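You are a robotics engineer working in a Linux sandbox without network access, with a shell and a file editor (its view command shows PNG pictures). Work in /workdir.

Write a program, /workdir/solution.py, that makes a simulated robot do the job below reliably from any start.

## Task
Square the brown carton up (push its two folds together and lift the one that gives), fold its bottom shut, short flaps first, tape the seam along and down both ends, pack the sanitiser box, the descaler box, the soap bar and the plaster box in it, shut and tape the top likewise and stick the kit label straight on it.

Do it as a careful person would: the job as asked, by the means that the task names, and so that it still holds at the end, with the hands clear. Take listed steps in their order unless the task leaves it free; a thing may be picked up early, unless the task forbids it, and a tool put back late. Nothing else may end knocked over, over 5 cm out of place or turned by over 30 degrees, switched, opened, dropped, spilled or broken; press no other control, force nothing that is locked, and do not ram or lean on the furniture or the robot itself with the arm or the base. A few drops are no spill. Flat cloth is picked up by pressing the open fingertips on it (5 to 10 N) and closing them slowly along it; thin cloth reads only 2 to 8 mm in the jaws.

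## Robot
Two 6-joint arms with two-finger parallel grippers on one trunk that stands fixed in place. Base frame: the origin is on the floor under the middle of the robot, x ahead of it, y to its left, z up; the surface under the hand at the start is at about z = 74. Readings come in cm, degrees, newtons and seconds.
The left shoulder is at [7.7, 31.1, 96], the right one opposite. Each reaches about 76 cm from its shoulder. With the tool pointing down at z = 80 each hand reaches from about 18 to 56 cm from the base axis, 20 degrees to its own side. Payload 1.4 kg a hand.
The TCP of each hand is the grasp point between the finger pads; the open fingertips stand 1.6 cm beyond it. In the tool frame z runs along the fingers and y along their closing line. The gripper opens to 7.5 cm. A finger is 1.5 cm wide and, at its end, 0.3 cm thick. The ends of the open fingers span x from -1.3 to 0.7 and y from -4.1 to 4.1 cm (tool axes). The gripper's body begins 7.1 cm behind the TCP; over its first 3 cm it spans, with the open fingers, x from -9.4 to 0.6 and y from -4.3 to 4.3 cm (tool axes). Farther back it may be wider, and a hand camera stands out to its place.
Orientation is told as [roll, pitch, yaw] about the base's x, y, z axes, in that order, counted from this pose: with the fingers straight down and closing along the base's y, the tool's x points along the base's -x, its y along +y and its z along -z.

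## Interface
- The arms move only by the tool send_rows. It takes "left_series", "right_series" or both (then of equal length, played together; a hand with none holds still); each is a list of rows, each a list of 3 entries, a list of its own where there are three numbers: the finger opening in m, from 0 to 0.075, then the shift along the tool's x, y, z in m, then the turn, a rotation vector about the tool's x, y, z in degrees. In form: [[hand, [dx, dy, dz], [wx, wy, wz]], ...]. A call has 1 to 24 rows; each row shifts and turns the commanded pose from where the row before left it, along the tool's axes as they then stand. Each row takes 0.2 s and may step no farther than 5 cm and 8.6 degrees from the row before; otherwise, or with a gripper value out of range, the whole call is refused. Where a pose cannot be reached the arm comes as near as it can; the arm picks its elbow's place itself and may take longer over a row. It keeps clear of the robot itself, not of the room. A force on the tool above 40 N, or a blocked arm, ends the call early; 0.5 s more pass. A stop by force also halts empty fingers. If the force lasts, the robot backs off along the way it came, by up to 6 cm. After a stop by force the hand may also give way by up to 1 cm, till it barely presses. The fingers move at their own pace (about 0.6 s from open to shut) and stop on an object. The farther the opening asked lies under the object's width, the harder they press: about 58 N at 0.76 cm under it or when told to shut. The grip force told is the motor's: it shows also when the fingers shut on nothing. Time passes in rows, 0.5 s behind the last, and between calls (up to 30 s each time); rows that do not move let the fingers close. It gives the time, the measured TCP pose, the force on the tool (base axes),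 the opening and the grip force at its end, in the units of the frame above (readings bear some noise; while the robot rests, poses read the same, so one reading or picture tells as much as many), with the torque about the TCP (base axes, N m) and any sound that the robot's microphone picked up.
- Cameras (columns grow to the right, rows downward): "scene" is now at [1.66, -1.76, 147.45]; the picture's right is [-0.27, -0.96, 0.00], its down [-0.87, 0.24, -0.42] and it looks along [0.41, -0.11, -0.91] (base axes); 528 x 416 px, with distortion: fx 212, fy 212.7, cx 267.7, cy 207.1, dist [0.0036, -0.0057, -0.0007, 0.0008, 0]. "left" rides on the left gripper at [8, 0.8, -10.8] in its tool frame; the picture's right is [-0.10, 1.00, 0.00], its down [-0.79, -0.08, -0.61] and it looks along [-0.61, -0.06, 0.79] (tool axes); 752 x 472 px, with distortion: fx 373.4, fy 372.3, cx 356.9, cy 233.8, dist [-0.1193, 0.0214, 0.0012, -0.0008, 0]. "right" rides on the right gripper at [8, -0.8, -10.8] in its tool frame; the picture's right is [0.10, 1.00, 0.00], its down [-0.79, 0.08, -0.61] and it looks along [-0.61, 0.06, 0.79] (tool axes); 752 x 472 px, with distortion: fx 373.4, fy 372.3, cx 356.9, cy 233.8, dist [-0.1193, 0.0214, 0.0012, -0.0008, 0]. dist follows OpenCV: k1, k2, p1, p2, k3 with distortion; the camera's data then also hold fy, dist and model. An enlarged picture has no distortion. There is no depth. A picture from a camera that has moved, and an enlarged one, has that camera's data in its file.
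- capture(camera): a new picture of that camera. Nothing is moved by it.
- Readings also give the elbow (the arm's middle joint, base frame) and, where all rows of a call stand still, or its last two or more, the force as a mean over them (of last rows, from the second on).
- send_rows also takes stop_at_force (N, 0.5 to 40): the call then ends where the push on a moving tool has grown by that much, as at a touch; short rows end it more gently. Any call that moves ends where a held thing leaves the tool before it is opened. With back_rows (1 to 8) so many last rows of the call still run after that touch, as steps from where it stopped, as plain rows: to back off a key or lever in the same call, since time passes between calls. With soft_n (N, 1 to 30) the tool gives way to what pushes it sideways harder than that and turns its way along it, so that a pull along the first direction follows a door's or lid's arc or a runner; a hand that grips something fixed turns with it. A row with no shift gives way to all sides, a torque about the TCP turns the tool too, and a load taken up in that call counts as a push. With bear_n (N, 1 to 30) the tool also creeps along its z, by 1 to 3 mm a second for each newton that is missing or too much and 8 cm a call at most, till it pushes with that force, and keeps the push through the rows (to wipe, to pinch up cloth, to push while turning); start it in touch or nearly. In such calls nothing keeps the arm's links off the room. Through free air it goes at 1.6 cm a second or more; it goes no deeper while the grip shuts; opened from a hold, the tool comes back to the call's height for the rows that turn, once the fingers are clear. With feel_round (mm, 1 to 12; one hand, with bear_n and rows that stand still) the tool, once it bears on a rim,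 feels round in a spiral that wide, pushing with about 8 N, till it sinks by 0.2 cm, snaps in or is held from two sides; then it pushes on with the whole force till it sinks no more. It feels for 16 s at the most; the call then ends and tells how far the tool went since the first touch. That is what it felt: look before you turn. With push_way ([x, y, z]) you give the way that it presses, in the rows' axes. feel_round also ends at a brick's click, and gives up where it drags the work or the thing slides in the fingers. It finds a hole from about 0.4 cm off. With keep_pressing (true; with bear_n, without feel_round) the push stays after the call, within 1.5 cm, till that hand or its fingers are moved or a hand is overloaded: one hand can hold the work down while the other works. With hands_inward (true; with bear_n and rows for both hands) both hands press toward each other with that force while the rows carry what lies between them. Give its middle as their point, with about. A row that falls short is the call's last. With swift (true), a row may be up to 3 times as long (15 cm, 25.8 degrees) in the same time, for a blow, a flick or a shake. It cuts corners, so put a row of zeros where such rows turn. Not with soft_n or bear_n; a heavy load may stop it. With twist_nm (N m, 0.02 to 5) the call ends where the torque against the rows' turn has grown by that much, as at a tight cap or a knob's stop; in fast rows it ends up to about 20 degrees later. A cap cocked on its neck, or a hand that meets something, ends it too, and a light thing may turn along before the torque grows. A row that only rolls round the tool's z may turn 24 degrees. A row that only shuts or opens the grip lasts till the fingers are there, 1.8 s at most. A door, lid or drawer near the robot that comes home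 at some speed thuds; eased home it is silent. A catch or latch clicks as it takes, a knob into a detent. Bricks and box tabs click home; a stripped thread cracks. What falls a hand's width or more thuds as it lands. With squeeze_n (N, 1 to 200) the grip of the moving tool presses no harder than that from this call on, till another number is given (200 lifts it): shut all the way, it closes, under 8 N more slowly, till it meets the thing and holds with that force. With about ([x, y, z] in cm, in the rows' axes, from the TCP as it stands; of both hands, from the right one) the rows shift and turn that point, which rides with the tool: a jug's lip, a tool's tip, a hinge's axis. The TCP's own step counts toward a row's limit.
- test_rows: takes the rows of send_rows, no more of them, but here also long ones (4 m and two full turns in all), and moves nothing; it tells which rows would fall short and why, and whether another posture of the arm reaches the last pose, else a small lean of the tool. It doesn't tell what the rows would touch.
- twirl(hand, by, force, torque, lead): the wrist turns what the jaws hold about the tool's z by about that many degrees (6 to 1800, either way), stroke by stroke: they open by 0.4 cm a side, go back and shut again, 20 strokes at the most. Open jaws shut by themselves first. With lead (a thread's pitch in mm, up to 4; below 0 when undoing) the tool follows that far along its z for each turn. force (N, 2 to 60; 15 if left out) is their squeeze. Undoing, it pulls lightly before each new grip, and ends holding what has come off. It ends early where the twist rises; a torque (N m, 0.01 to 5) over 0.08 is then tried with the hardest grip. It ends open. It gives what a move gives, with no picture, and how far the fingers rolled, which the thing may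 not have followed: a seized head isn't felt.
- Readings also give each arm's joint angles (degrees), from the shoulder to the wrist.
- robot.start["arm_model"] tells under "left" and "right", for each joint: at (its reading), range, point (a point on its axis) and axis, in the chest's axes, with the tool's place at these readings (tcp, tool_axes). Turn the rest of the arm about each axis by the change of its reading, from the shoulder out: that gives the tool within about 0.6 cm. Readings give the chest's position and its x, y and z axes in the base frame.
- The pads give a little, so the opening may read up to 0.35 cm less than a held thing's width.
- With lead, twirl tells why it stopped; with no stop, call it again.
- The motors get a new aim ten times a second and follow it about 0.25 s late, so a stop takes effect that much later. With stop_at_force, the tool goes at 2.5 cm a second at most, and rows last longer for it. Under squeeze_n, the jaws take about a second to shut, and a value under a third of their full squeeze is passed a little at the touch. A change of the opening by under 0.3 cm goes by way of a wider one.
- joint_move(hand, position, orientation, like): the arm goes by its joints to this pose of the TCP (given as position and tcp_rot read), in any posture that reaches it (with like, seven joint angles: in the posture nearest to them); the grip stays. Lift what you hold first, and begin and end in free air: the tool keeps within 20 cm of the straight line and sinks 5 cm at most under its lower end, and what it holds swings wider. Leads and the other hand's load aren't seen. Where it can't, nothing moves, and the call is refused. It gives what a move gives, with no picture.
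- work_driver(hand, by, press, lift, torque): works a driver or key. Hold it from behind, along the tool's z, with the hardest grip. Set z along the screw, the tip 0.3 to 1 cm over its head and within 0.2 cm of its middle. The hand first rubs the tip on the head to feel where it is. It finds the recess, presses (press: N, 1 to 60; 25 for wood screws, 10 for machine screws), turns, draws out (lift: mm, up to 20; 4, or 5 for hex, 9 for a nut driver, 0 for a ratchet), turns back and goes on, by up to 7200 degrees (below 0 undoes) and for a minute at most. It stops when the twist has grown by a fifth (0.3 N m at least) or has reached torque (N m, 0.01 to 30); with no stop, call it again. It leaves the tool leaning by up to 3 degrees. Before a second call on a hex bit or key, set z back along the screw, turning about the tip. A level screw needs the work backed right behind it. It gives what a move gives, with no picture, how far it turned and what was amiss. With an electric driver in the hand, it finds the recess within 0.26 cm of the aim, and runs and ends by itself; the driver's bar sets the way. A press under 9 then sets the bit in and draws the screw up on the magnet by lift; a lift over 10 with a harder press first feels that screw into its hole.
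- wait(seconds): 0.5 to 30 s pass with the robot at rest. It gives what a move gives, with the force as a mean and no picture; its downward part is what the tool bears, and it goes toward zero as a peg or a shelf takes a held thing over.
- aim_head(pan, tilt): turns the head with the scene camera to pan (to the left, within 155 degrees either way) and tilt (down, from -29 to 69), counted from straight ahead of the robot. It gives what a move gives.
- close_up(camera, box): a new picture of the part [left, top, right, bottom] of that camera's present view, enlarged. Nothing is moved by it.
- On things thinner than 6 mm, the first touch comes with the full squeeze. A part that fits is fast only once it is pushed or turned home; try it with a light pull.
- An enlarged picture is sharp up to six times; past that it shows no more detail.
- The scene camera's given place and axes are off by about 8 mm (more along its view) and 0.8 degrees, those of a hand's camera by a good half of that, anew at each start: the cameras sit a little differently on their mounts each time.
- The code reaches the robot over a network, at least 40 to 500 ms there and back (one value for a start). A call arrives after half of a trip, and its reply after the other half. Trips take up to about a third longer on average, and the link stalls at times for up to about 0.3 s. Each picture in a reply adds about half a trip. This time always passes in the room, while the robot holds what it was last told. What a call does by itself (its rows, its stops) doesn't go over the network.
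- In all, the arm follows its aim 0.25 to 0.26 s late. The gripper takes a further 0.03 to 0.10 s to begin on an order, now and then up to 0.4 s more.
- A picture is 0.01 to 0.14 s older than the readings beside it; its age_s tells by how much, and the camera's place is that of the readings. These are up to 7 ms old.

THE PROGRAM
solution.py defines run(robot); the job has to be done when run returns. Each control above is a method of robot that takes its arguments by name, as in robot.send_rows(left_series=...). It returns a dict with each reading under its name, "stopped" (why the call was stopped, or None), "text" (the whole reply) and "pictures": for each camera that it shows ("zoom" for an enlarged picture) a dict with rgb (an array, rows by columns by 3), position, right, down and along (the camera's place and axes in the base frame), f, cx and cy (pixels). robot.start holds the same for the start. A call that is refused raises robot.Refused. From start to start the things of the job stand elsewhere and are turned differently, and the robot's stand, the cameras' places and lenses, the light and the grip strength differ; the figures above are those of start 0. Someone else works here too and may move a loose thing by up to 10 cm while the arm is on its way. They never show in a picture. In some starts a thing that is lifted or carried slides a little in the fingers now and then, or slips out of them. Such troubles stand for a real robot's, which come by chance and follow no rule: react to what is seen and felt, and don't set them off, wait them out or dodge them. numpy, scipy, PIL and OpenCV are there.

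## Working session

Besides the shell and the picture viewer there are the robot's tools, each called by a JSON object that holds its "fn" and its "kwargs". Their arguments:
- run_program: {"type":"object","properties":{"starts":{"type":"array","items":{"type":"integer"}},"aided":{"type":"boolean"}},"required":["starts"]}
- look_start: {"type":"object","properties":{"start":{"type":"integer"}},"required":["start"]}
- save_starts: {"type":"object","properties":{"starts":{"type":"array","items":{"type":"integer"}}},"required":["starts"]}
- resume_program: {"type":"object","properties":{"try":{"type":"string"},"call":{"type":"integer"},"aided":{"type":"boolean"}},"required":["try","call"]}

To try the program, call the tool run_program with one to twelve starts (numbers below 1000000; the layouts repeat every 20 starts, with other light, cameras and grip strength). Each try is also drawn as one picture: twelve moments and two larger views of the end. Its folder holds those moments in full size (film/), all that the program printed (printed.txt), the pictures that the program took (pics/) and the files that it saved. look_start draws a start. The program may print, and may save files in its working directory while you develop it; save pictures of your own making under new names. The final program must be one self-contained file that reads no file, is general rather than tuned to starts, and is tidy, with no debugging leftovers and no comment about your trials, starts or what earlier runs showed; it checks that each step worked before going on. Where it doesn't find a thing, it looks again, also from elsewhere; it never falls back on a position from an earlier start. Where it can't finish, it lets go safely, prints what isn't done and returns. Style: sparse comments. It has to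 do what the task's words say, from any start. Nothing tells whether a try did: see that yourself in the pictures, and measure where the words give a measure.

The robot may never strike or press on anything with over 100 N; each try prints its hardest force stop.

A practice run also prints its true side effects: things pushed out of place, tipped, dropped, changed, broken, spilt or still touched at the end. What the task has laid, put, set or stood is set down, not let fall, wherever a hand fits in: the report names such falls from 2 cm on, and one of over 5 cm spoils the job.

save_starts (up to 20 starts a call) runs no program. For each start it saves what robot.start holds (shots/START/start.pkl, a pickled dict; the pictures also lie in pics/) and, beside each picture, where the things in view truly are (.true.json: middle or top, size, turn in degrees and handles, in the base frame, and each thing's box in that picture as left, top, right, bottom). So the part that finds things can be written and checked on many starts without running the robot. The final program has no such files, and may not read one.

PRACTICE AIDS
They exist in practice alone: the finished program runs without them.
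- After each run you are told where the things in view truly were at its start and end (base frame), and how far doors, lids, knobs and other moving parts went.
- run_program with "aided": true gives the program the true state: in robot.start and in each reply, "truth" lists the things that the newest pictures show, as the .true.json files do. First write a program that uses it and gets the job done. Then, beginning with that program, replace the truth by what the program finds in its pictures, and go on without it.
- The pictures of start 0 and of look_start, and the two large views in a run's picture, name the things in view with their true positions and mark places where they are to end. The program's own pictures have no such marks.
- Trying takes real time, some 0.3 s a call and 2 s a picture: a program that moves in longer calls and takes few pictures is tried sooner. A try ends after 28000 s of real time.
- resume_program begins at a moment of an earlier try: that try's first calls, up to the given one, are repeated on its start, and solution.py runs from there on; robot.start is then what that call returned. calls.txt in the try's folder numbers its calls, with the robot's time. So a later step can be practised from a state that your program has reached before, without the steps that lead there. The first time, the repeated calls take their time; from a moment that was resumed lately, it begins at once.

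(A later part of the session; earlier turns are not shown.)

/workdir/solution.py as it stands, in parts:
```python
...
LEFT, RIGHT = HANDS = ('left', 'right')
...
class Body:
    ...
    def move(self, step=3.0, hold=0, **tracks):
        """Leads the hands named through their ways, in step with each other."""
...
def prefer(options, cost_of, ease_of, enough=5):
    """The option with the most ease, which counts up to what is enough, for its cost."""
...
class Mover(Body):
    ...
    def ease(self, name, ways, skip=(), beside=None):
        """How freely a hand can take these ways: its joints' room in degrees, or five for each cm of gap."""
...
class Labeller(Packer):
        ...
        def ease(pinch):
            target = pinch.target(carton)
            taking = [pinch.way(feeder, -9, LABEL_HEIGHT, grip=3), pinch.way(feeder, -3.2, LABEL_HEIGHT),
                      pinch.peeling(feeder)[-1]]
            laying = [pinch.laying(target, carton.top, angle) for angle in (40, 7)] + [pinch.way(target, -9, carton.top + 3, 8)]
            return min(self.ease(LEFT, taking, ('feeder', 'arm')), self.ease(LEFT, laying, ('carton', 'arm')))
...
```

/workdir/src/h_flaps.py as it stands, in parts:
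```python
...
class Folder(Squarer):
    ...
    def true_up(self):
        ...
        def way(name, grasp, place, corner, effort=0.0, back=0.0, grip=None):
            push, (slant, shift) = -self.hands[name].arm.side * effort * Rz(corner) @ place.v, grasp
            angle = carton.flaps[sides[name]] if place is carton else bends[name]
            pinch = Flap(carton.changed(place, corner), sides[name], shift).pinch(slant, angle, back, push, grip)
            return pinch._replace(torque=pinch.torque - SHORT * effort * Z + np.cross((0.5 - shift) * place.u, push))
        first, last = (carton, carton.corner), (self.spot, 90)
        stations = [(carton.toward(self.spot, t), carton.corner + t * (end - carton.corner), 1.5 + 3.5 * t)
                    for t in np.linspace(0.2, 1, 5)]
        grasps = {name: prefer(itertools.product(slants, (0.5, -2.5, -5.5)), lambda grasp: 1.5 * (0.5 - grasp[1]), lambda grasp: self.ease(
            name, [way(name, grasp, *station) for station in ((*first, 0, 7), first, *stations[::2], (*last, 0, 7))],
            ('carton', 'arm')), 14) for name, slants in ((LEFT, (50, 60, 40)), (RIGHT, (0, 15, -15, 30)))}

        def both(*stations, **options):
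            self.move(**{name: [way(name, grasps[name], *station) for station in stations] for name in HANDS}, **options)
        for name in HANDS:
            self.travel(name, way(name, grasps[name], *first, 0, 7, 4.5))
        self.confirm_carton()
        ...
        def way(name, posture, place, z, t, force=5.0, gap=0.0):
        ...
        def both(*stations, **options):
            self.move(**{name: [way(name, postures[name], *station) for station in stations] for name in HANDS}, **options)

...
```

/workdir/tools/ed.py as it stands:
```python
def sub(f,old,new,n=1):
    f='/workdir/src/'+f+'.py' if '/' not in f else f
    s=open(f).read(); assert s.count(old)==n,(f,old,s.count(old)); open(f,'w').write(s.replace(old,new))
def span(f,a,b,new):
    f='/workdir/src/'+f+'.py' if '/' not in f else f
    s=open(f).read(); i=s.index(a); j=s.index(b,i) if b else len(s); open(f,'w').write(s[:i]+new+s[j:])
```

```bash
cd /workdir; PYTHONPATH=tools python - <<'E'
from ed import *
span('h_flaps',"        grasps = {name: prefer(itertools.product(slants, (0.5, -2.5, -5.5))","\n        def both(*stations, **options):\n            self.move(**{name: [way(name, grasps[name]","""        course = ((*first, 0, 7), first, *stations[::2], (*last, 0, 7))
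        grasps = {name: prefer(itertools.product(slants, (0.5, -2.5, -5.5)), lambda grasp: 1.5 * (0.5 - grasp[1]),
                               lambda grasp: self.ease(name, [way(name, grasp, *at) for at in course], ('carton', 'arm')), 14)
                  for name, slants in ((LEFT, (50, 60, 40)), (RIGHT, (0, 15, -15, 30)))}
""")
E
sed -n 78,88p src/h_flaps.py; cat src/*.py > solution.py; python -m py_compile solution.py; cp solution.py solC.py; (timeout 60 python tools/dry.py 0 | tail -3 | cut -c1-200); cmp solution.py solC.py; grep -n "def insist" -A50 src/f_watch.py
```

```text
        first, last = (carton, carton.corner), (self.spot, 90)
        stations = [(carton.toward(self.spot, t), carton.corner + t * (end - carton.corner), 1.5 + 3.5 * t)
                    for t in np.linspace(0.2, 1, 5)]
        course = ((*first, 0, 7), first, *stations[::2], (*last, 0, 7))
        grasps = {name: prefer(itertools.product(slants, (0.5, -2.5, -5.5)), lambda grasp: 1.5 * (0.5 - grasp[1]),
                               lambda grasp: self.ease(name, [way(name, grasp, *at) for at in course], ('carton', 'arm')), 14)
                  for name, slants in ((LEFT, (50, 60, 40)), (RIGHT, (0, 15, -15, 30)))}

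        def both(*stations, **options):
            self.move(**{name: [way(name, grasps[name], *station) for station in stations] for name in HANDS}, **options)
        for name in HANDS:
0 spot [ 43. -18.] -25 slides 1 (-3.6, 20, 1, 0) r40:40,-34 r20:40,-34 r30:37,-34 17s
     shut_near_flap raise_flap BODY -1.5
220:    def insist(self, step, *arguments, tries=3):
221-        for self.attempt in range(1, tries + 1):
222-            self.left.most_lead = self.right.most_lead = Hand.MOST_LEAD
223-            try:
224-                return step(*arguments)
225-            except (Trouble, ValueError) as trouble:
226-                print(f"{step.__name__.replace('_', ' ')}, try {self.attempt}: {trouble}")
227-                self.back_off()
228-        raise Trouble(f"'{step.__name__.replace('_', ' ')}' failed {tries} times")
229-
230-    def back_off(self):
231-        """Sets down what is carried, lets go and parks, as far as each of these can be done."""
232-        rescue, self.rescue = self.rescue, None
233-        for action, *arguments in ((self.relax,), (rescue or self.relax,), (self.withdraw, LEFT), (self.withdraw, RIGHT),
234-                                   (self.park, RIGHT), (self.park, LEFT), (self.park, RIGHT)):
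235-            with contextlib.suppress(Trouble):
236-                action(*arguments)
237-
238-    def relax(self):
239-        self.move(step=1.5, **{name: Way(hand.p, hand.R, 0 * Z if hand.goal.force[2] < 0 else hand.goal.force * Z)
240-                               for name, hand in self.hands.items()})
241-
242-    def withdraw(self, name):
243-        hand = self.hands[name]
244-        self.loads[name] = self.loads[name][:0]
245-        if self.clearance(name, [hand.q], hand.opening, ('arm', 'stand')).min() < 4:
246-            self.set_grip(name, min(7.5, hand.opening + 1.5))
247-            back = 2 * Z - 6 * hand.R[:, 2]
248-            if gaps(self.balls(name, hand.q, hand.opening), self.things['stand']).min() < 2.5:
249-                back[0] = 1.5
250-            self.move(step=1.5, **{name: Way(hand.p + back)})
251-
252-    def go(self, name, ways, **options):
253-        self.move(**{name: ways}, **options)
```

{"fn": "run_program", "kwargs": {"starts": [100,101,102,106,107,108,109,110,111,112]}}

```text
start 100: the program ran to its end; ended at 961 s after 477 calls; force stops 0; side effects: none; picture: runs/120_start100/film.png
truly, at the start (base frame, cm): brown carton middle [42.5, -14.0, 74.2], turned -89.0 degrees; sanitiser box middle [44.4, 17.3, 76.6], turned -95.0 degrees; brown carton inside top [38.1, -14.0, 81.3], turned -89.0 degrees; descaler box middle [43.9, 5.3, 76.3], turned -90.0 degrees; soap bar middle [36.0, 17.6, 76.1], turned -95.0 degrees; plaster box middle [35.5, 5.7, 76.2], turned -90.0 degrees; kit label middle [56.8, 11.8, 81.5], turned -113.0 degrees; brown carton left bottom flap middle [34.2, -11.1, 74.8], turned to 0.0 degrees (shut 90.0, open 0.0); brown carton front bottom flap middle [33.9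, -14.1, 74.2], turned to 0.0 degrees (shut 90.0, open 0.0); brown carton left wall middle [42.5, -11.0, 74.8], turned to 2.0 degrees (shut 90.0, open 0.0); brown carton back bottom flap middle [34.1, -28.1, 75.1], turned to 0.0 degrees (shut 90.0, open 0.0); brown carton back wall middle [42.8, -28.0, 75.1], turned to 178.0 degrees (shut 90.0, open 0.0); brown carton left top flap middle [50.7, -10.8, 74.8], turned to 0.0 degrees (shut 90.0, open 0.0); brown carton front top flap middle [51.1, -13.8, 74.2], turned to 0.0 degrees (shut 90.0, open 0.0); brown carton back top flap middle [51.4, -27.8, 75.1], turned to 0.0 degrees (shut 90.0, open 0.0); stores board middle [40.0, 11.5, 74.4], turned -93.0 degrees
truly, at the end (base frame, cm): brown carton middle [40.3, -24.2, 79.3], turned 155.0 degrees; sanitiser box middle [41.4, 16.7, 76.6], turned -93.0 degrees; brown carton inside top [43.4, -17.7, 74.8], turned 155.0 degrees; descaler box middle [33.5, -46.1, 75.5], turned 89.0 degrees; soap bar middle [36.0, 17.6, 76.1], turned -95.0 degrees; plaster box middle [37.3, -34.2, 75.4], turned 120.0 degrees; kit label middle [56.8, 11.8, 81.5], turned -113.0 degrees; brown carton front top flap middle [40.4, -24.1, 87.9], turned to 0.6 degrees (shut 90.0, open 0.0); red tape gun middle [46.8, -57.0, 76.9], turned -21.0 degrees; brown carton right top flap middle [30.8, -11.9, 85.1], turned to -69.9 degrees (shut 90.0, open 0.0); brown carton left top flap middle [52.4, -21.9, 87.5], turned to -1.5 degrees (shut 90.0, open 0.0); brown carton front bottom flap middle [41.9, -21.0, 74.2], turned to 89.9 degrees (shut 90.0, open 0.0); brown carton left wall middle [52.3, -21.9, 79.2], turned to 87.2 degrees (shut 90.0, open 0.0); brown carton back top flap middle [45.9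, -10.9, 87.9], turned to 0.1 degrees (shut 90.0, open 0.0); brown carton right bottom flap middle [37.2, -14.6, 74.6], turned to 89.7 degrees (shut 90.0, open 0.0); brown carton left bottom flap middle [49.0, -20.5, 74.6], turned to 89.7 degrees (shut 90.0, open 0.0)
truly, parts that move: brown carton left bottom flap turns from 90 (shut) to 0 (open) degrees: 0 at the start, -0.3 to 145.1 on the way, 89.7 at the end; brown carton front bottom flap turns from 90 (shut) to 0 (open) degrees: 0 at the start, -8.8 to 90.3 on the way, 89.9 at the end; brown carton left wall turns from 90 (shut) to 0 (open) degrees: 2 at the start, 2 to 135 on the way, 87.2 at the end; brown carton back bottom flap turns from 90 (shut) to 0 (open) degrees: 0 at the start, -44.2 to 90.3 on the way, 89.9 at the end; brown carton back wall turns from 90 (shut) to 0 (open) degrees: 178 at the start, 45 to 178 on the way, 92.8 at the end; brown carton left top flap turns from 90 (shut) to 0 (open) degrees: 0 at the start, -1.6 to 1 on the way, -1.5 at the end; brown carton front top flap turns from 90 (shut) to 0 (open) degrees: 0 at the start, -0.6 to 6.2 on the way, 0.6 at the end; brown carton back top flap turns from 90 (shut) to 0 (open) degrees: 0 at the start, -1.5 to 3.3 on the way, 0.1 at the end
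pack, try 1: the thing to be taken has been moved
pack, try 2: the sanitiser box cannot be brought in reach
pack, try 3: the sanitiser box cannot be brought in reach
Stopped: 'pack' failed 3 times. Not done: pack the sanitiser box, pack the descaler box, pack the soap bar, pack the plaster box, fold the top shut, tape the top, stick the label on.

start 101: the program ran to its end; ended at 833 s after 382 calls; force stops 0; side effects: none; picture: runs/120_start101/film.png
truly, at the start (base frame, cm): brown carton middle [33.8, -28.3, 74.2], turned -73.0 degrees; sanitiser box middle [33.1, -8.1, 76.6], turned -180.0 degrees; brown carton inside top [29.6, -29.5, 81.3], turned -73.0 degrees; descaler box middle [21.1, -8.7, 76.3], turned -175.0 degrees; soap bar middle [32.7, 0.3, 76.1], turned -180.0 degrees; plaster box middle [20.7, -0.3, 76.2], turned -175.0 degrees; kit label middle [43.7, -1.6, 81.5], turned -97.0 degrees; brown carton left bottom flap middle [25.1, -27.7, 74.8], turned to 0.0 degrees (shut 90.0, open 0.0); brown carton front bottom flap middle [25.6, -30.7, 74.2], turned to 0.0 degrees (shut 90.0, open 0.0); brown carton left wall middle [33.0, -25.4, 74.8], turned to 2.0 degrees (shut 90.0, open 0.0); brown carton back bottom flap middle [29.5, -44.1, 75.1], turned to 0.0 degrees (shut 90.0, open 0.0); brown carton left top flap middle [40.9, -23.0, 74.8], turned to 0.0 degrees (shut 90.0, open 0.0); brown carton back wall middle [37.8, -41.7, 75.1], turned to 178.0 degrees (shut 90.0, open 0.0); brown carton front top flap middle [42.1, -25.8, 74.2], turned to 0.0 degrees (shut 90.0, open 0.0); brown carton back top flap middle [46.1, -39.2, 75.1], turned to 0.0 degrees (shut 90.0, open 0.0); stores board middle [26.9, -4.2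, 74.4], turned -177.0 degrees
truly, at the end (base frame, cm): brown carton middle [37.3, -34.4, 86.1], turned -26.0 degrees; sanitiser box middle [33.9, -3.2, 76.6], turned -168.0 degrees; brown carton inside top [40.4, -28.0, 90.6], turned -26.0 degrees; descaler box middle [22.3, -6.2, 76.3], turned -163.0 degrees; soap bar middle [31.8, 4.9, 76.1], turned -168.0 degrees; plaster box middle [20.2, 1.9, 76.2], turned -163.0 degrees; kit label middle [43.7, -1.2, 81.5], turned -98.0 degrees; brown carton front bottom flap middle [37.3, -34.4, 94.8], turned to -0.1 degrees (shut 90.0, open 0.0); brown carton left bottom flap middle [34.6, -25.3, 91.6], turned to 77.0 degrees (shut 90.0, open 0.0); brown carton left wall middle [31.6, -23.6, 86.1], turned to 87.3 degrees (shut 90.0, open 0.0); brown carton right bottom flap middle [46.7, -30.9, 90.8], turned to 90.3 degrees (shut 90.0, open 0.0); red tape gun middle [33.8, -59.4, 76.9], turned 7.0 degrees; brown carton front top flap middle [37.3, -34.4, 77.5], turned to 0.5 degrees (shut 90.0, open 0.0); brown carton back bottom flap middle [44.2, -21.8, 94.8], turned to -1.0 degrees (shut 90.0, open 0.0); brown carton right wall middle [49.9, -32.6, 86.1], turned to 87.3 degrees (shut 90.0, open 0.0); brown carton left top flap middle [31.5, -23.6, 77.9], turned to -0.7 degrees (shut 90.0, open 0.0)
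truly, parts that move: brown carton left bottom flap turns from 90 (shut) to 0 (open) degrees: 0 at the start, -0.2 to 130.1 on the way, 77 at the end; brown carton front bottom flap turns from 90 (shut) to 0 (open) degrees: 0 at the start, -9.3 to 6.7 on the way, -0.1 at the end; brown carton left wall turns from 90 (shut) to 0 (open) degrees: 2 at the start, 2 to 135 on the way, 87.3 at the end; brown carton back bottom flap turns from 90 (shut) to 0 (open) degrees: 0 at the start, -50.7 to 26.7 on the way, -1 at the end; brown carton left top flap turns from 90 (shut) to 0 (open) degrees: 0 at the start, -1 to 0 on the way, -0.7 at the end; brown carton back wall turns from 90 (shut) to 0 (open) degrees: 178 at the start, 45 to 178 on the way, 92.7 at the end; brown carton front top flap turns from 90 (shut) to 0 (open) degrees: 0 at the start, -2.2 to 12.7 on the way, 0.5 at the end; brown carton back top flap turns from 90 (shut) to 0 (open) degrees: 0 at the start, -1.7 to 1 on the way, 0.2 at the end
crack, try 1: the flap did not come up
bend long flap, try 1: the finger has slid down a flap
bend long flap, try 2: a flap does not give
bend long flap, try 3: a flap does not give
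Stopped: 'bend long flap' failed 3 times. Not done: fold the bottom shut, tape the bottom, turn the carton over, pack the sanitiser box, pack the descaler box, pack the soap bar, pack the plaster box, fold the top shut, tape the top, stick the label on.

start 102: the program ran to its end; ended at 1821 s after 800 calls; force stops 0; side effects: none; picture: runs/120_start102/film.png
truly, at the start (base frame, cm): brown carton middle [46.9, -7.4, 74.2], turned -81.0 degrees; sanitiser box middle [36.3, 16.4, 76.6], turned 75.0 degrees; brown carton inside top [42.5, -8.2, 81.3], turned -81.0 degrees; descaler box middle [38.9, 28.1, 76.3], turned 80.0 degrees; soap bar middle [44.5, 14.5, 76.1], turned 75.0 degrees; plaster box middle [47.1, 26.2, 76.2], turned 80.0 degrees; kit label middle [57.5, 16.1, 81.5], turned -77.0 degrees; stores board middle [41.7, 21.3, 74.4], turned 77.0 degrees; brown carton left bottom flap middle [38.2, -5.8, 74.8], turned to 0.0 degrees (shut 90.0, open 0.0); brown carton front bottom flap middle [38.3, -8.9, 74.2], turned to 0.0 degrees (shut 90.0, open 0.0); brown carton left wall middle [46.4, -4.5, 74.8], turned to 2.0 degrees (shut 90.0, open 0.0); brown carton back bottom flap middle [40.6, -22.7, 75.1], turned to 0.0 degrees (shut 90.0, open 0.0); label feeder middle [61.2, 17.0, 77.7], turned -77.0 degrees; brown carton back wall middle [49.2, -21.3, 75.1], turned to 178.0 degrees (shut 90.0, open 0.0); brown carton left top flap middle [54.5, -3.1, 74.8], turned to 0.0 degrees (shut 90.0, open 0.0); brown carton front top flap middle [55.4, -6.0, 74.2], turned to 0.0 degrees (shut 90.0, open 0.0)
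truly, at the end (base frame, cm): brown carton middle [43.6, -23.6, 79.2], turned 163.0 degrees; sanitiser box middle [50.0, -14.2, 76.5], turned -26.0 degrees; brown carton inside top [45.7, -16.7, 74.8], turned 163.0 degrees; descaler box middle [47.3, -20.3, 76.2], turned -17.0 degrees; soap bar middle [39.4, -18.0, 76.0], turned -22.0 degrees; plaster box middle [40.6, -11.9, 76.1], turned -18.0 degrees; kit label middle [45.1, -19.9, 84.5], turned -105.0 degrees; red tape gun middle [47.3, -44.3, 76.9], turned 7.0 degrees; brown carton front top flap middle [44.7, -20.2, 84.3], turned to 89.4 degrees (shut 90.0, open 0.0); brown carton right top flap middle [39.2, -14.7, 83.9], turned to 89.7 degrees (shut 90.0, open 0.0); stores board middle [41.7, 21.3, 74.4], turned 77.0 degrees; brown carton right wall middle [35.8, -13.7, 79.2], turned to 88.5 degrees (shut 90.0, open 0.0); brown carton left top flap middle [51.9, -18.6, 83.9], turned to 89.7 degrees (shut 90.0, open 0.0); brown carton front bottom flap middle [44.7, -20.2, 74.2], turned to 90.0 degrees (shut 90.0, open 0.0); brown carton back top flap middle [46.4, -13.1, 84.3], turned to 89.9 degrees (shut 90.0, open 0.0)
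truly, parts that move: brown carton left bottom flap turns from 90 (shut) to 0 (open) degrees: 0 at the start, 0 to 145.6 on the way, 89.7 at the end; brown carton front bottom flap turns from 90 (shut) to 0 (open) degrees: 0 at the start, -9.1 to 90.3 on the way, 90 at the end; brown carton left wall turns from 90 (shut) to 0 (open) degrees: 2 at the start, 2 to 135 on the way, 88.5 at the end; brown carton back bottom flap turns from 90 (shut) to 0 (open) degrees: 0 at the start, -42.4 to 90.3 on the way, 90 at the end; brown carton back wall turns from 90 (shut) to 0 (open) degrees: 178 at the start, 45 to 178 on the way, 91.5 at the end; brown carton left top flap turns from 90 (shut) to 0 (open) degrees: 0 at the start, -0.5 to 141.1 on the way, 89.7 at the end; brown carton front top flap turns from 90 (shut) to 0 (open) degrees: 0 at the start, -1.4 to 90.3 on the way, 89.4 at the end; brown carton back top flap turns from 90 (shut) to 0 (open) degrees: 0 at the start, -16.7 to 90.4 on the way, 89.9 at the end
The carton is packed, taped and labelled.

start 106: the program ran to its end; ended at 1627 s after 828 calls; force stops 0; side effects: none; picture: runs/120_start106/film.png
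truly, at the start (base frame, cm): brown carton middle [40.2, -8.7, 74.2], turned -70.0 degrees; sanitiser box middle [37.6, 23.8, 76.6], turned -93.0 degrees; brown carton inside top [36.0, -10.3, 81.3], turned -70.0 degrees; descaler box middle [37.5, 11.8, 76.3], turned -88.0 degrees; soap bar middle [29.2, 23.8, 76.1], turned -93.0 degrees; plaster box middle [29.1, 11.8, 76.2], turned -88.0 degrees; kit label middle [54.9, 15.2, 81.5], turned -120.0 degrees; stores board middle [33.3, 17.8, 74.4], turned -91.0 degrees; brown carton left bottom flap middle [31.4, -8.7, 74.8], turned to 0.0 degrees (shut 90.0, open 0.0); brown carton front bottom flap middle [32.1, -11.7, 74.2], turned to 0.0 degrees (shut 90.0, open 0.0); brown carton left wall middle [39.2, -5.9, 74.8], turned to 2.0 degrees (shut 90.0, open 0.0); brown carton back bottom flap middle [36.9, -24.8, 75.1], turned to 0.0 degrees (shut 90.0, open 0.0); brown carton back wall middle [45.0, -21.9, 75.1], turned to 178.0 degrees (shut 90.0, open 0.0); brown carton left top flap middle [46.9, -3.1, 74.8], turned to 0.0 degrees (shut 90.0, open 0.0); brown carton front top flap middle [48.3, -5.8, 74.2], turned to 0.0 degrees (shut 90.0, open 0.0); label feeder middle [58.2, 13.3, 77.7], turned -120.0 degrees
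truly, at the end (base frame, cm): brown carton middle [42.2, -24.0, 79.2], turned 155.0 degrees; sanitiser box middle [50.1, -15.6, 76.5], turned 149.0 degrees; brown carton inside top [45.2, -17.5, 74.8], turned 155.0 degrees; descaler box middle [47.1, -21.9, 76.2], turned 153.0 degrees; soap bar middle [40.0, -18.4, 76.0], turned -26.0 degrees; plaster box middle [41.2, -12.0, 76.1], turned 152.0 degrees; kit label middle [44.2, -20.8, 84.5], turned -115.0 degrees; red tape gun middle [47.4, -52.2, 76.9], turned -7.0 degrees; brown carton front top flap middle [43.7, -20.8, 84.3], turned to 90.3 degrees (shut 90.0, open 0.0); brown carton right top flap middle [39.2, -14.6, 83.9], turned to 90.0 degrees (shut 90.0, open 0.0); brown carton left top flap middle [51.1, -20.2, 83.9], turned to 90.0 degrees (shut 90.0, open 0.0); stores board middle [33.3, 17.8, 74.4], turned -91.0 degrees; brown carton right wall middle [35.9, -13.2, 79.2], turned to 89.1 degrees (shut 90.0, open 0.0); brown carton front bottom flap middle [43.7, -20.8, 74.2], turned to 90.0 degrees (shut 90.0, open 0.0); brown carton back top flap middle [46.6, -14.1, 84.3], turned to 90.0 degrees (shut 90.0, open 0.0); brown carton left wall middle [54.4, -21.7, 79.2], turned to 89.1 degrees (shut 90.0, open 0.0)
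truly, parts that move: brown carton left bottom flap turns from 90 (shut) to 0 (open) degrees: 0 at the start, 0 to 138.6 on the way, 89.7 at the end; brown carton front bottom flap turns from 90 (shut) to 0 (open) degrees: 0 at the start, -8.8 to 90.3 on the way, 90 at the end; brown carton left wall turns from 90 (shut) to 0 (open) degrees: 2 at the start, 2 to 135 on the way, 89.1 at the end; brown carton back bottom flap turns from 90 (shut) to 0 (open) degrees: 0 at the start, -40.9 to 90.3 on the way, 90 at the end; brown carton back wall turns from 90 (shut) to 0 (open) degrees: 178 at the start, 45 to 178 on the way, 90.9 at the end; brown carton left top flap turns from 90 (shut) to 0 (open) degrees: 0 at the start, -2.6 to 141.1 on the way, 90 at the end; brown carton front top flap turns from 90 (shut) to 0 (open) degrees: 0 at the start, -0.5 to 90.3 on the way, 90.3 at the end; brown carton back top flap turns from 90 (shut) to 0 (open) degrees: 0 at the start, -16.5 to 90.3 on the way, 90 at the end
tape, try 1: a move was stopped: stopped in row 13 (right hand): the held thing left the tool; the commanded pose is now the measured one
The carton is packed, taped and labelled.

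start 107: the program ran to its end; ended at 1115 s after 569 calls; force stops 0; side effects: none; picture: runs/120_start107/film.png
truly, at the start (base frame, cm): brown carton middle [39.6, -22.8, 74.2], turned -108.0 degrees; sanitiser box middle [35.2, 12.0, 76.6], turned -92.0 degrees; brown carton inside top [35.4, -21.4, 81.3], turned -108.0 degrees; descaler box middle [35.2, 0.0, 76.3], turned -88.0 degrees; soap bar middle [26.8, 12.0, 76.1], turned -92.0 degrees; plaster box middle [26.8, 0.0, 76.2], turned -88.0 degrees; kit label middle [48.2, 5.0, 81.5], turned -90.0 degrees; stores board middle [31.0, 6.0, 74.4], turned -90.0 degrees; brown carton front bottom flap middle [31.4, -20.1, 74.2], turned to 0.0 degrees (shut 90.0, open 0.0); brown carton left bottom flap middle [32.8, -17.4, 74.8], turned to 0.0 degrees (shut 90.0, open 0.0); brown carton back bottom flap middle [27.0, -33.4, 75.1], turned to 0.0 degrees (shut 90.0, open 0.0); brown carton back wall middle [35.2, -36.1, 75.1], turned to 178.0 degrees (shut 90.0, open 0.0); brown carton left wall middle [40.6, -19.9, 74.8], turned to 2.0 degrees (shut 90.0, open 0.0); brown carton front top flap middle [47.8, -25.5, 74.2], turned to 0.0 degrees (shut 90.0, open 0.0); brown carton left top flap middle [48.4, -22.5, 74.8], turned to 0.0 degrees (shut 90.0, open 0.0); brown carton back top flap middle [43.4, -38.8, 75.1], turned to 0.0 degrees (shut 90.0, open 0.0)
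truly, at the end (base frame, cm): brown carton middle [40.7, -27.2, 79.2], turned 147.0 degrees; sanitiser box middle [50.0, -19.8, 76.5], turned 147.0 degrees; brown carton inside top [44.7, -21.2, 74.8], turned 147.0 degrees; descaler box middle [46.4, -25.6, 76.2], turned 147.0 degrees; soap bar middle [39.1, -20.9, 76.0], turned 145.0 degrees; plaster box middle [41.7, -14.9, 76.1], turned 145.0 degrees; kit label middle [48.2, 5.0, 81.5], turned -90.0 degrees; brown carton front top flap middle [40.9, -26.9, 87.9], turned to 5.5 degrees (shut 90.0, open 0.0); red tape gun middle [38.9, -57.7, 76.9], turned -2.0 degrees; brown carton right top flap middle [35.1, -14.9, 87.4], turned to -15.6 degrees (shut 90.0, open 0.0); brown carton left top flap middle [52.9, -26.5, 87.5], turned to 1.4 degrees (shut 90.0, open 0.0); folded teal t-shirt middle [53.4, 62.8, 76.9], turned -89.0 degrees; brown carton front bottom flap middle [42.7, -24.2, 74.2], turned to 90.0 degrees (shut 90.0, open 0.0); brown carton right wall middle [35.9, -15.4, 79.2], turned to 87.2 degrees (shut 90.0, open 0.0); folded teal t-shirt middle [54.1, 63.1, 74.9], turned -91.0 degrees; brown carton left wall middle [52.9, -26.6, 79.2], turned to 87.2 degrees (shut 90.0, open 0.0)
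truly, parts that move: brown carton front bottom flap turns from 90 (shut) to 0 (open) degrees: 0 at the start, -9.4 to 90.4 on the way, 90 at the end; brown carton left bottom flap turns from 90 (shut) to 0 (open) degrees: 0 at the start, 0 to 135.8 on the way, 89.7 at the end; brown carton back bottom flap turns from 90 (shut) to 0 (open) degrees: 0 at the start, -46.9 to 90.3 on the way, 90 at the end; brown carton back wall turns from 90 (shut) to 0 (open) degrees: 178 at the start, 45 to 178 on the way, 92.8 at the end; brown carton left wall turns from 90 (shut) to 0 (open) degrees: 2 at the start, 2 to 135 on the way, 87.2 at the end; brown carton front top flap turns from 90 (shut) to 0 (open) degrees: 0 at the start, -1.4 to 18.7 on the way, 5.5 at the end; brown carton left top flap turns from 90 (shut) to 0 (open) degrees: 0 at the start, -1.6 to 2.4 on the way, 1.4 at the end; brown carton back top flap turns from 90 (shut) to 0 (open) degrees: 0 at the start, -1.9 to 5.6 on the way, -0.7 at the end
shut near flap, try 1: the finger has slid down a flap
shut near flap, try 2: the carton does not look as it should
shut near flap, try 3: the carton does not look as it should
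Stopped: 'shut near flap' failed 3 times. Not done: fold the top shut, tape the top, stick the label on.

start 108: the program ran to its end; ended at 950 s after 432 calls; force stops 0; side effects: none; picture: runs/120_start108/film.png
truly, at the start (base frame, cm): brown carton middle [42.1, -5.4, 74.2], turned -86.0 degrees; sanitiser box middle [29.5, 15.9, 76.6], turned 74.0 degrees; brown carton inside top [37.6, -5.7, 81.3], turned -86.0 degrees; descaler box middle [32.4, 27.5, 76.3], turned 78.0 degrees; soap bar middle [37.7, 13.9, 76.1], turned 74.0 degrees; plaster box middle [40.6, 25.5, 76.2], turned 78.0 degrees; kit label middle [51.8, 15.1, 81.5], turned -97.0 degrees; stores board middle [35.0, 20.7, 74.4], turned 76.0 degrees; brown carton left bottom flap middle [33.6, -2.9, 74.8], turned to 0.0 degrees (shut 90.0, open 0.0); brown carton front bottom flap middle [33.4, -5.9, 74.2], turned to 0.0 degrees (shut 90.0, open 0.0); label feeder middle [55.6, 14.7, 77.7], turned -97.0 degrees; brown carton back bottom flap middle [34.3, -19.9, 75.1], turned to 0.0 degrees (shut 90.0, open 0.0); brown carton left wall middle [41.9, -2.4, 74.8], turned to 2.0 degrees (shut 90.0, open 0.0); brown carton left top flap middle [50.1, -1.9, 74.8], turned to 0.0 degrees (shut 90.0, open 0.0); brown carton back wall middle [42.9, -19.3, 75.1], turned to 178.0 degrees (shut 90.0, open 0.0); brown carton front top flap middle [50.7, -4.8, 74.2], turned to 0.0 degrees (shut 90.0, open 0.0)
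truly, at the end (base frame, cm): brown carton middle [40.7, -24.2, 79.3], turned 153.0 degrees; sanitiser box middle [32.4, 16.8, 76.6], turned 73.0 degrees; brown carton inside top [44.0, -17.8, 74.8], turned 153.0 degrees; descaler box middle [32.4, 27.5, 76.3], turned 78.0 degrees; soap bar middle [37.7, 13.9, 76.1], turned 74.0 degrees; plaster box middle [40.6, 25.5, 76.2], turned 78.0 degrees; kit label middle [51.8, 15.1, 81.5], turned -97.0 degrees; brown carton front top flap middle [40.8, -24.1, 88.0], turned to 0.8 degrees (shut 90.0, open 0.0); red tape gun middle [43.9, -49.5, 76.9], turned -19.0 degrees; brown carton left top flap middle [52.9, -22.3, 87.5], turned to -1.0 degrees (shut 90.0, open 0.0); brown carton right top flap middle [31.7, -11.5, 85.2], turned to -70.4 degrees (shut 90.0, open 0.0); stores board middle [35.0, 20.7, 74.4], turned 76.0 degrees; brown carton front bottom flap middle [42.4, -21.0, 74.2], turned to 89.6 degrees (shut 90.0, open 0.0); brown carton right wall middle [34.7, -12.9, 79.3], turned to 87.2 degrees (shut 90.0, open 0.0); brown carton left wall middle [52.8, -22.3, 79.3], turned to 87.2 degrees (shut 90.0, open 0.0); brown carton back top flap middle [46.8, -11.0, 87.9], turned to -0.3 degrees (shut 90.0, open 0.0)
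truly, parts that move: brown carton left bottom flap turns from 90 (shut) to 0 (open) degrees: 0 at the start, -0.3 to 146.7 on the way, 89.7 at the end; brown carton front bottom flap turns from 90 (shut) to 0 (open) degrees: 0 at the start, -9.3 to 90.3 on the way, 89.6 at the end; brown carton back bottom flap turns from 90 (shut) to 0 (open) degrees: 0 at the start, -39.7 to 90.3 on the way, 89.8 at the end; brown carton left wall turns from 90 (shut) to 0 (open) degrees: 2 at the start, 2 to 135 on the way, 87.2 at the end; brown carton left top flap turns from 90 (shut) to 0 (open) degrees: 0 at the start, -1 to 1.2 on the way, -1 at the end; brown carton back wall turns from 90 (shut) to 0 (open) degrees: 178 at the start, 45 to 178 on the way, 92.8 at the end; brown carton front top flap turns from 90 (shut) to 0 (open) degrees: 0 at the start, -1 to 8.8 on the way, 0.8 at the end; brown carton back top flap turns from 90 (shut) to 0 (open) degrees: 0 at the start, -1.6 to 5.5 on the way, -0.3 at the end
pack, try 1: the thing to be taken has been moved
pack, try 2: the sanitiser box cannot be brought in reach
pack, try 3: the sanitiser box cannot be brought in reach
Stopped: 'pack' failed 3 times. Not done: pack the sanitiser box, pack the descaler box, pack the soap bar, pack the plaster box, fold the top shut, tape the top, stick the label on.

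start 109: the program ran to its end; ended at 1218 s after 604 calls; force stops 0; side effects: none; picture: runs/120_start109/film.png
truly, at the start (base frame, cm): brown carton middle [53.8, -18.7, 74.2], turned -66.0 degrees; sanitiser box middle [49.6, 14.8, 76.6], turned -93.0 degrees; brown carton inside top [49.7, -20.5, 81.3], turned -66.0 degrees; descaler box middle [49.5, 2.8, 76.3], turned -88.0 degrees; soap bar middle [41.2, 14.8, 76.1], turned -93.0 degrees; plaster box middle [41.1, 2.8, 76.2], turned -88.0 degrees; kit label middle [61.4, 13.7, 81.5], turned -101.0 degrees; brown carton left bottom flap middle [45.0, -19.3, 74.8], turned to 0.0 degrees (shut 90.0, open 0.0); brown carton front bottom flap middle [45.9, -22.2, 74.2], turned to 0.0 degrees (shut 90.0, open 0.0); brown carton left wall middle [52.5, -15.9, 74.8], turned to 2.0 degrees (shut 90.0, open 0.0); brown carton back bottom flap middle [51.7, -35.0, 75.1], turned to 0.0 degrees (shut 90.0, open 0.0); stores board middle [45.3, 8.8, 74.4], turned -90.0 degrees; brown carton left top flap middle [60.0, -12.5, 74.8], turned to 0.0 degrees (shut 90.0, open 0.0); brown carton front top flap middle [61.6, -15.1, 74.2], turned to 0.0 degrees (shut 90.0, open 0.0); brown carton back wall middle [59.5, -31.4, 75.1], turned to 178.0 degrees (shut 90.0, open 0.0)
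truly, at the end (base frame, cm): brown carton middle [38.5, -24.5, 79.3], turned 152.0 degrees; sanitiser box middle [40.9, 14.9, 76.6], turned -93.0 degrees; brown carton inside top [41.9, -18.2, 74.8], turned 152.0 degrees; descaler box middle [39.6, -45.8, 75.5], turned 150.0 degrees; soap bar middle [41.6, 2.9, 76.1], turned -87.0 degrees; plaster box middle [42.8, -36.8, 75.4], turned 119.0 degrees; kit label middle [61.4, 13.7, 81.5], turned -101.0 degrees; brown carton front top flap middle [38.6, -24.4, 87.9], turned to 0.8 degrees (shut 90.0, open 0.0); brown carton left top flap middle [50.7, -22.8, 87.5], turned to -1.4 degrees (shut 90.0, open 0.0); brown carton right top flap middle [29.6, -11.7, 85.0], turned to -72.6 degrees (shut 90.0, open 0.0); brown carton front bottom flap middle [40.2, -21.3, 74.2], turned to 89.7 degrees (shut 90.0, open 0.0); red tape gun middle [54.1, -57.1, 76.9], turned 2.0 degrees; brown carton left wall middle [50.6, -22.8, 79.3], turned to 87.2 degrees (shut 90.0, open 0.0); brown carton back top flap middle [44.8, -11.5, 87.9], turned to -0.2 degrees (shut 90.0, open 0.0); brown carton left bottom flap middle [47.4, -21.3, 74.6], turned to 89.7 degrees (shut 90.0, open 0.0); brown carton right bottom flap middle [35.9, -14.7, 74.6], turned to 89.7 degrees (shut 90.0, open 0.0)
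truly, parts that move: brown carton left bottom flap turns from 90 (shut) to 0 (open) degrees: 0 at the start, 0 to 147.4 on the way, 89.7 at the end; brown carton front bottom flap turns from 90 (shut) to 0 (open) degrees: 0 at the start, -9.3 to 89.7 on the way, 89.7 at the end; brown carton left wall turns from 90 (shut) to 0 (open) degrees: 2 at the start, 2 to 135 on the way, 87.2 at the end; brown carton back bottom flap turns from 90 (shut) to 0 (open) degrees: 0 at the start, -46 to 90.3 on the way, 89.8 at the end; brown carton left top flap turns from 90 (shut) to 0 (open) degrees: 0 at the start, -2.4 to 0.7 on the way, -1.4 at the end; brown carton front top flap turns from 90 (shut) to 0 (open) degrees: 0 at the start, -1 to 7.1 on the way, 0.8 at the end; brown carton back wall turns from 90 (shut) to 0 (open) degrees: 178 at the start, 45 to 178 on the way, 92.8 at the end; brown carton back top flap turns from 90 (shut) to 0 (open) degrees: 0 at the start, -2.1 to 4.2 on the way, -0.2 at the end
pack, try 1: the thing to be taken has been moved
pack, try 2: the sanitiser box cannot be brought in reach
pack, try 3: a move was stopped: stopped in row 1 (left hand): the held thing left the tool; the commanded pose is now the measured one
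Stopped: 'pack' failed 3 times. Not done: pack the sanitiser box, pack the descaler box, pack the soap bar, pack the plaster box, fold the top shut, tape the top, stick the label on.

start 110: the program ran to its end; ended at 1910 s after 857 calls; force stops 0; side effects: none; picture: runs/120_start110/film.png
truly, at the start (base frame, cm): brown carton middle [40.0, -10.5, 74.2], turned -67.0 degrees; sanitiser box middle [41.8, 32.2, 76.6], turned -92.0 degrees; brown carton inside top [35.9, -12.2, 81.3], turned -67.0 degrees; descaler box middle [41.9, 20.2, 76.3], turned -87.0 degrees; soap bar middle [33.4, 32.2, 76.1], turned -92.0 degrees; plaster box middle [33.5, 20.2, 76.2], turned -87.0 degrees; kit label middle [53.1, 12.1, 81.5], turned -69.0 degrees; stores board middle [37.7, 26.2, 74.4], turned -89.0 degrees; brown carton left bottom flap middle [31.3, -10.9, 74.8], turned to 0.0 degrees (shut 90.0, open 0.0); label feeder middle [56.6, 13.4, 77.7], turned -69.0 degrees; brown carton front bottom flap middle [32.1, -13.9, 74.2], turned to 0.0 degrees (shut 90.0, open 0.0); brown carton left wall middle [38.8, -7.7, 74.8], turned to 2.0 degrees (shut 90.0, open 0.0); brown carton left top flap middle [46.4, -4.5, 74.8], turned to 0.0 degrees (shut 90.0, open 0.0); brown carton back bottom flap middle [37.6, -26.7, 75.1], turned to 0.0 degrees (shut 90.0, open 0.0); brown carton front top flap middle [48.0, -7.1, 74.2], turned to 0.0 degrees (shut 90.0, open 0.0); brown carton back wall middle [45.5, -23.3, 75.1], turned to 178.0 degrees (shut 90.0, open 0.0)
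truly, at the end (base frame, cm): brown carton middle [43.4, -24.8, 79.2], turned 156.0 degrees; sanitiser box middle [51.2, -16.4, 76.5], turned 148.0 degrees; brown carton inside top [46.3, -18.3, 74.8], turned 156.0 degrees; descaler box middle [48.2, -22.4, 76.2], turned 154.0 degrees; soap bar middle [40.8, -19.3, 76.0], turned -25.0 degrees; plaster box middle [42.1, -13.1, 76.1], turned 154.0 degrees; kit label middle [45.2, -20.9, 84.5], turned -113.0 degrees; red tape gun middle [46.0, -46.6, 76.9], turned 0.0 degrees; brown carton front top flap middle [44.9, -21.6, 84.3], turned to 90.3 degrees (shut 90.0, open 0.0); stores board middle [37.7, 26.2, 74.4], turned -89.0 degrees; brown carton right top flap middle [40.1, -15.4, 83.9], turned to 89.9 degrees (shut 90.0, open 0.0); brown carton left top flap middle [52.2, -20.9, 83.9], turned to 89.9 degrees (shut 90.0, open 0.0); brown carton right wall middle [36.8, -14.0, 79.2], turned to 88.2 degrees (shut 90.0, open 0.0); brown carton front bottom flap middle [44.9, -21.6, 74.2], turned to 90.0 degrees (shut 90.0, open 0.0); brown carton back top flap middle [47.4, -14.8, 84.3], turned to 90.0 degrees (shut 90.0, open 0.0); brown carton left wall middle [55.5, -22.3, 79.2], turned to 88.2 degrees (shut 90.0, open 0.0)
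truly, parts that move: brown carton left bottom flap turns from 90 (shut) to 0 (open) degrees: 0 at the start, 0 to 140.7 on the way, 89.7 at the end; brown carton front bottom flap turns from 90 (shut) to 0 (open) degrees: 0 at the start, -9.4 to 90.4 on the way, 90 at the end; brown carton left wall turns from 90 (shut) to 0 (open) degrees: 2 at the start, 2 to 135 on the way, 88.2 at the end; brown carton left top flap turns from 90 (shut) to 0 (open) degrees: 0 at the start, -1.5 to 141.1 on the way, 89.9 at the end; brown carton back bottom flap turns from 90 (shut) to 0 (open) degrees: 0 at the start, -34.8 to 90.4 on the way, 90 at the end; brown carton front top flap turns from 90 (shut) to 0 (open) degrees: 0 at the start, -1.6 to 90.4 on the way, 90.3 at the end; brown carton back wall turns from 90 (shut) to 0 (open) degrees: 178 at the start, 45 to 178 on the way, 91.8 at the end; brown carton back top flap turns from 90 (shut) to 0 (open) degrees: 0 at the start, -16.2 to 90.4 on the way, 90 at the end
tape, try 1: the strip has a gap
The carton is packed, taped and labelled.

start 111: the program ran to its end; ended at 1930 s after 858 calls; force stops 1, the hardest at 41 N; side effects: none; picture: runs/120_start111/film.png
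truly, at the start (base frame, cm): brown carton middle [37.9, -6.0, 74.2], turned -119.0 degrees; sanitiser box middle [28.7, 29.1, 76.6], turned 93.0 degrees; brown carton inside top [34.0, -3.8, 81.3], turned -119.0 degrees; descaler box middle [27.7, 41.1, 76.3], turned 97.0 degrees; soap bar middle [37.1, 29.8, 76.1], turned 93.0 degrees; plaster box middle [36.1, 41.8, 76.2], turned 97.0 degrees; kit label middle [49.7, 19.1, 81.5], turned -107.0 degrees; brown carton left bottom flap middle [32.1, 0.6, 74.8], turned to 0.0 degrees (shut 90.0, open 0.0); brown carton front bottom flap middle [30.3, -1.9, 74.2], turned to 0.0 degrees (shut 90.0, open 0.0); brown carton left wall middle [39.4, -3.3, 74.8], turned to 2.0 degrees (shut 90.0, open 0.0); brown carton back bottom flap middle [23.6, -14.1, 75.1], turned to 0.0 degrees (shut 90.0, open 0.0); brown carton back wall middle [31.2, -18.3, 75.1], turned to 178.0 degrees (shut 90.0, open 0.0); stores board middle [32.4, 35.4, 74.4], turned 95.0 degrees; brown carton left top flap middle [46.6, -7.3, 74.8], turned to 0.0 degrees (shut 90.0, open 0.0); brown carton front top flap middle [45.5, -10.1, 74.2], turned to 0.0 degrees (shut 90.0, open 0.0); brown carton back top flap middle [38.8, -22.4, 75.1], turned to 0.0 degrees (shut 90.0, open 0.0)
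truly, at the end (base frame, cm): brown carton middle [39.7, -25.2, 79.2], turned 159.0 degrees; sanitiser box middle [47.7, -16.5, 76.6], turned 152.0 degrees; brown carton inside top [42.3, -18.4, 74.9], turned 159.0 degrees; descaler box middle [44.4, -22.3, 76.2], turned 158.0 degrees; soap bar middle [36.5, -19.4, 76.1], turned 156.0 degrees; plaster box middle [38.1, -13.4, 76.2], turned 157.0 degrees; kit label middle [48.0, 26.2, 78.0], turned -113.0 degrees; red tape gun middle [37.8, -42.2, 76.9], turned 1.0 degrees; stores board middle [32.4, 35.4, 74.4], turned 95.0 degrees; brown carton front top flap middle [40.9, -21.9, 84.3], turned to 90.3 degrees (shut 90.0, open 0.0); brown carton right top flap middle [36.0, -16.0, 84.0], turned to 90.0 degrees (shut 90.0, open 0.0); brown carton left top flap middle [48.3, -20.9, 84.0], turned to 90.0 degrees (shut 90.0, open 0.0); brown carton right wall middle [32.6, -14.8, 79.3], turned to 88.8 degrees (shut 90.0, open 0.0); brown carton back top flap middle [43.3, -15.0, 84.4], turned to 90.3 degrees (shut 90.0, open 0.0); brown carton front bottom flap middle [41.0, -21.8, 74.2], turned to 89.3 degrees (shut 90.0, open 0.0); brown carton left wall middle [51.7, -22.0, 79.3], turned to 88.8 degrees (shut 90.0, open 0.0)
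truly, parts that move: brown carton left bottom flap turns from 90 (shut) to 0 (open) degrees: 0 at the start, -0.2 to 145.9 on the way, 89.6 at the end; brown carton front bottom flap turns from 90 (shut) to 0 (open) degrees: 0 at the start, -8.4 to 89.3 on the way, 89.3 at the end; brown carton left wall turns from 90 (shut) to 0 (open) degrees: 2 at the start, 2 to 135 on the way, 88.8 at the end; brown carton back bottom flap turns from 90 (shut) to 0 (open) degrees: 0 at the start, -37.8 to 90.4 on the way, 89.4 at the end; brown carton back wall turns from 90 (shut) to 0 (open) degrees: 178 at the start, 45 to 178 on the way, 91.2 at the end; brown carton left top flap turns from 90 (shut) to 0 (open) degrees: 0 at the start, -2.7 to 141.2 on the way, 90 at the end; brown carton front top flap turns from 90 (shut) to 0 (open) degrees: 0 at the start, -0.4 to 90.3 on the way, 90.3 at the end; brown carton back top flap turns from 90 (shut) to 0 (open) degrees: 0 at the start, -16 to 90.4 on the way, 90.3 at the end
pack, try 1: the thing to be taken has been moved
take label, try 1: a move was stopped: stopped in row 1 (left hand): the force on the tool passed its limit at 41 N (the readings are from after the stop); the commanded pose is now the measured one
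take label, try 2: the label was not found
take label, try 3: the label was not found
Stopped: 'take label' failed 3 times. Not done: stick the label on.

start 112: the program ran to its end; ended at 1729 s after 757 calls; force stops 0; side effects: none; picture: runs/120_start112/film.png
truly, at the start (base frame, cm): brown carton middle [48.1, -23.1, 74.2], turned -109.0 degrees; sanitiser box middle [49.6, 8.3, 76.6], turned -92.0 degrees; brown carton inside top [43.9, -21.6, 81.3], turned -109.0 degrees; descaler box middle [49.6, -3.7, 76.3], turned -88.0 degrees; soap bar middle [41.2, 8.3, 76.1], turned -92.0 degrees; plaster box middle [41.2, -3.7, 76.2], turned -88.0 degrees; kit label middle [58.9, 4.6, 81.5], turned -85.0 degrees; stores board middle [45.4, 2.3, 74.4], turned -90.0 degrees; brown carton back bottom flap middle [35.3, -33.4, 75.1], turned to 0.0 degrees (shut 90.0, open 0.0); brown carton front bottom flap middle [39.9, -20.2, 74.2], turned to 0.0 degrees (shut 90.0, open 0.0); brown carton left bottom flap middle [41.3, -17.5, 74.8], turned to 0.0 degrees (shut 90.0, open 0.0); brown carton right bottom flap middle [34.6, -36.4, 74.4], turned to -0.0 degrees (shut 90.0, open 0.0); brown carton back wall middle [43.4, -36.3, 75.1], turned to 178.0 degrees (shut 90.0, open 0.0); brown carton left wall middle [49.1, -20.2, 74.8], turned to 2.0 degrees (shut 90.0, open 0.0); label feeder middle [62.6, 4.9, 77.7], turned -85.0 degrees; brown carton back top flap middle [51.6, -39.2, 75.1], turned to 0.0 degrees (shut 90.0, open 0.0)
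truly, at the end (base frame, cm): brown carton middle [34.3, -30.3, 79.2], turned 148.0 degrees; sanitiser box middle [42.7, -22.9, 76.5], turned 144.0 degrees; brown carton inside top [38.1, -24.2, 74.8], turned 148.0 degrees; descaler box middle [39.0, -28.9, 76.2], turned 148.0 degrees; soap bar middle [31.6, -24.3, 76.0], turned 148.0 degrees; plaster box middle [33.8, -18.4, 76.1], turned 148.0 degrees; kit label middle [58.9, 4.6, 81.5], turned -85.0 degrees; brown carton front top flap middle [36.2, -27.2, 84.3], turned to 90.2 degrees (shut 90.0, open 0.0); brown carton left top flap middle [43.4, -27.6, 83.9], turned to 89.8 degrees (shut 90.0, open 0.0); brown carton right top flap middle [32.3, -20.4, 83.9], turned to 89.8 degrees (shut 90.0, open 0.0); brown carton back top flap middle [39.5, -20.8, 84.3], turned to 90.0 degrees (shut 90.0, open 0.0); brown carton left wall middle [46.5, -29.4, 79.2], turned to 87.5 degrees (shut 90.0, open 0.0); brown carton front bottom flap middle [36.2, -27.2, 74.2], turned to 90.0 degrees (shut 90.0, open 0.0); brown carton right wall middle [29.2, -18.6, 79.2], turned to 87.5 degrees (shut 90.0, open 0.0); brown carton left bottom flap middle [43.4, -27.6, 74.5], turned to 89.7 degrees (shut 90.0, open 0.0); brown carton right bottom flap middle [32.3, -20.4, 74.5], turned to 89.7 degrees (shut 90.0, open 0.0)
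truly, parts that move: brown carton back bottom flap turns from 90 (shut) to 0 (open) degrees: 0 at the start, -40.8 to 90.3 on the way, 90 at the end; brown carton front bottom flap turns from 90 (shut) to 0 (open) degrees: 0 at the start, -9.7 to 90.3 on the way, 90 at the end; brown carton left bottom flap turns from 90 (shut) to 0 (open) degrees: 0 at the start, 0 to 140.3 on the way, 89.7 at the end; brown carton right bottom flap turns from 90 (shut) to 0 (open) degrees: -0 at the start, -0.5 to 144.9 on the way, 89.7 at the end; brown carton back wall turns from 90 (shut) to 0 (open) degrees: 178 at the start, 45 to 178 on the way, 92.5 at the end; brown carton left wall turns from 90 (shut) to 0 (open) degrees: 2 at the start, 2 to 135 on the way, 87.5 at the end; brown carton back top flap turns from 90 (shut) to 0 (open) degrees: 0 at the start, -15.8 to 90.3 on the way, 90 at the end; brown carton left top flap turns from 90 (shut) to 0 (open) degrees: 0 at the start, -0.9 to 141.1 on the way, 89.8 at the end
tape, try 1: an arm does not get past the robot itself
tape, try 2: the right hand cannot reach [ 48. -77.  84.]
tape, try 3: the right hand cannot reach [ 47. -76.  84.]
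return gun, try 1: the right hand cannot reach [ 47. -76.  84.]
Stopped: 'tape' failed 3 times. Not done: tape the top, stick the label on, put the tape gun back.
```

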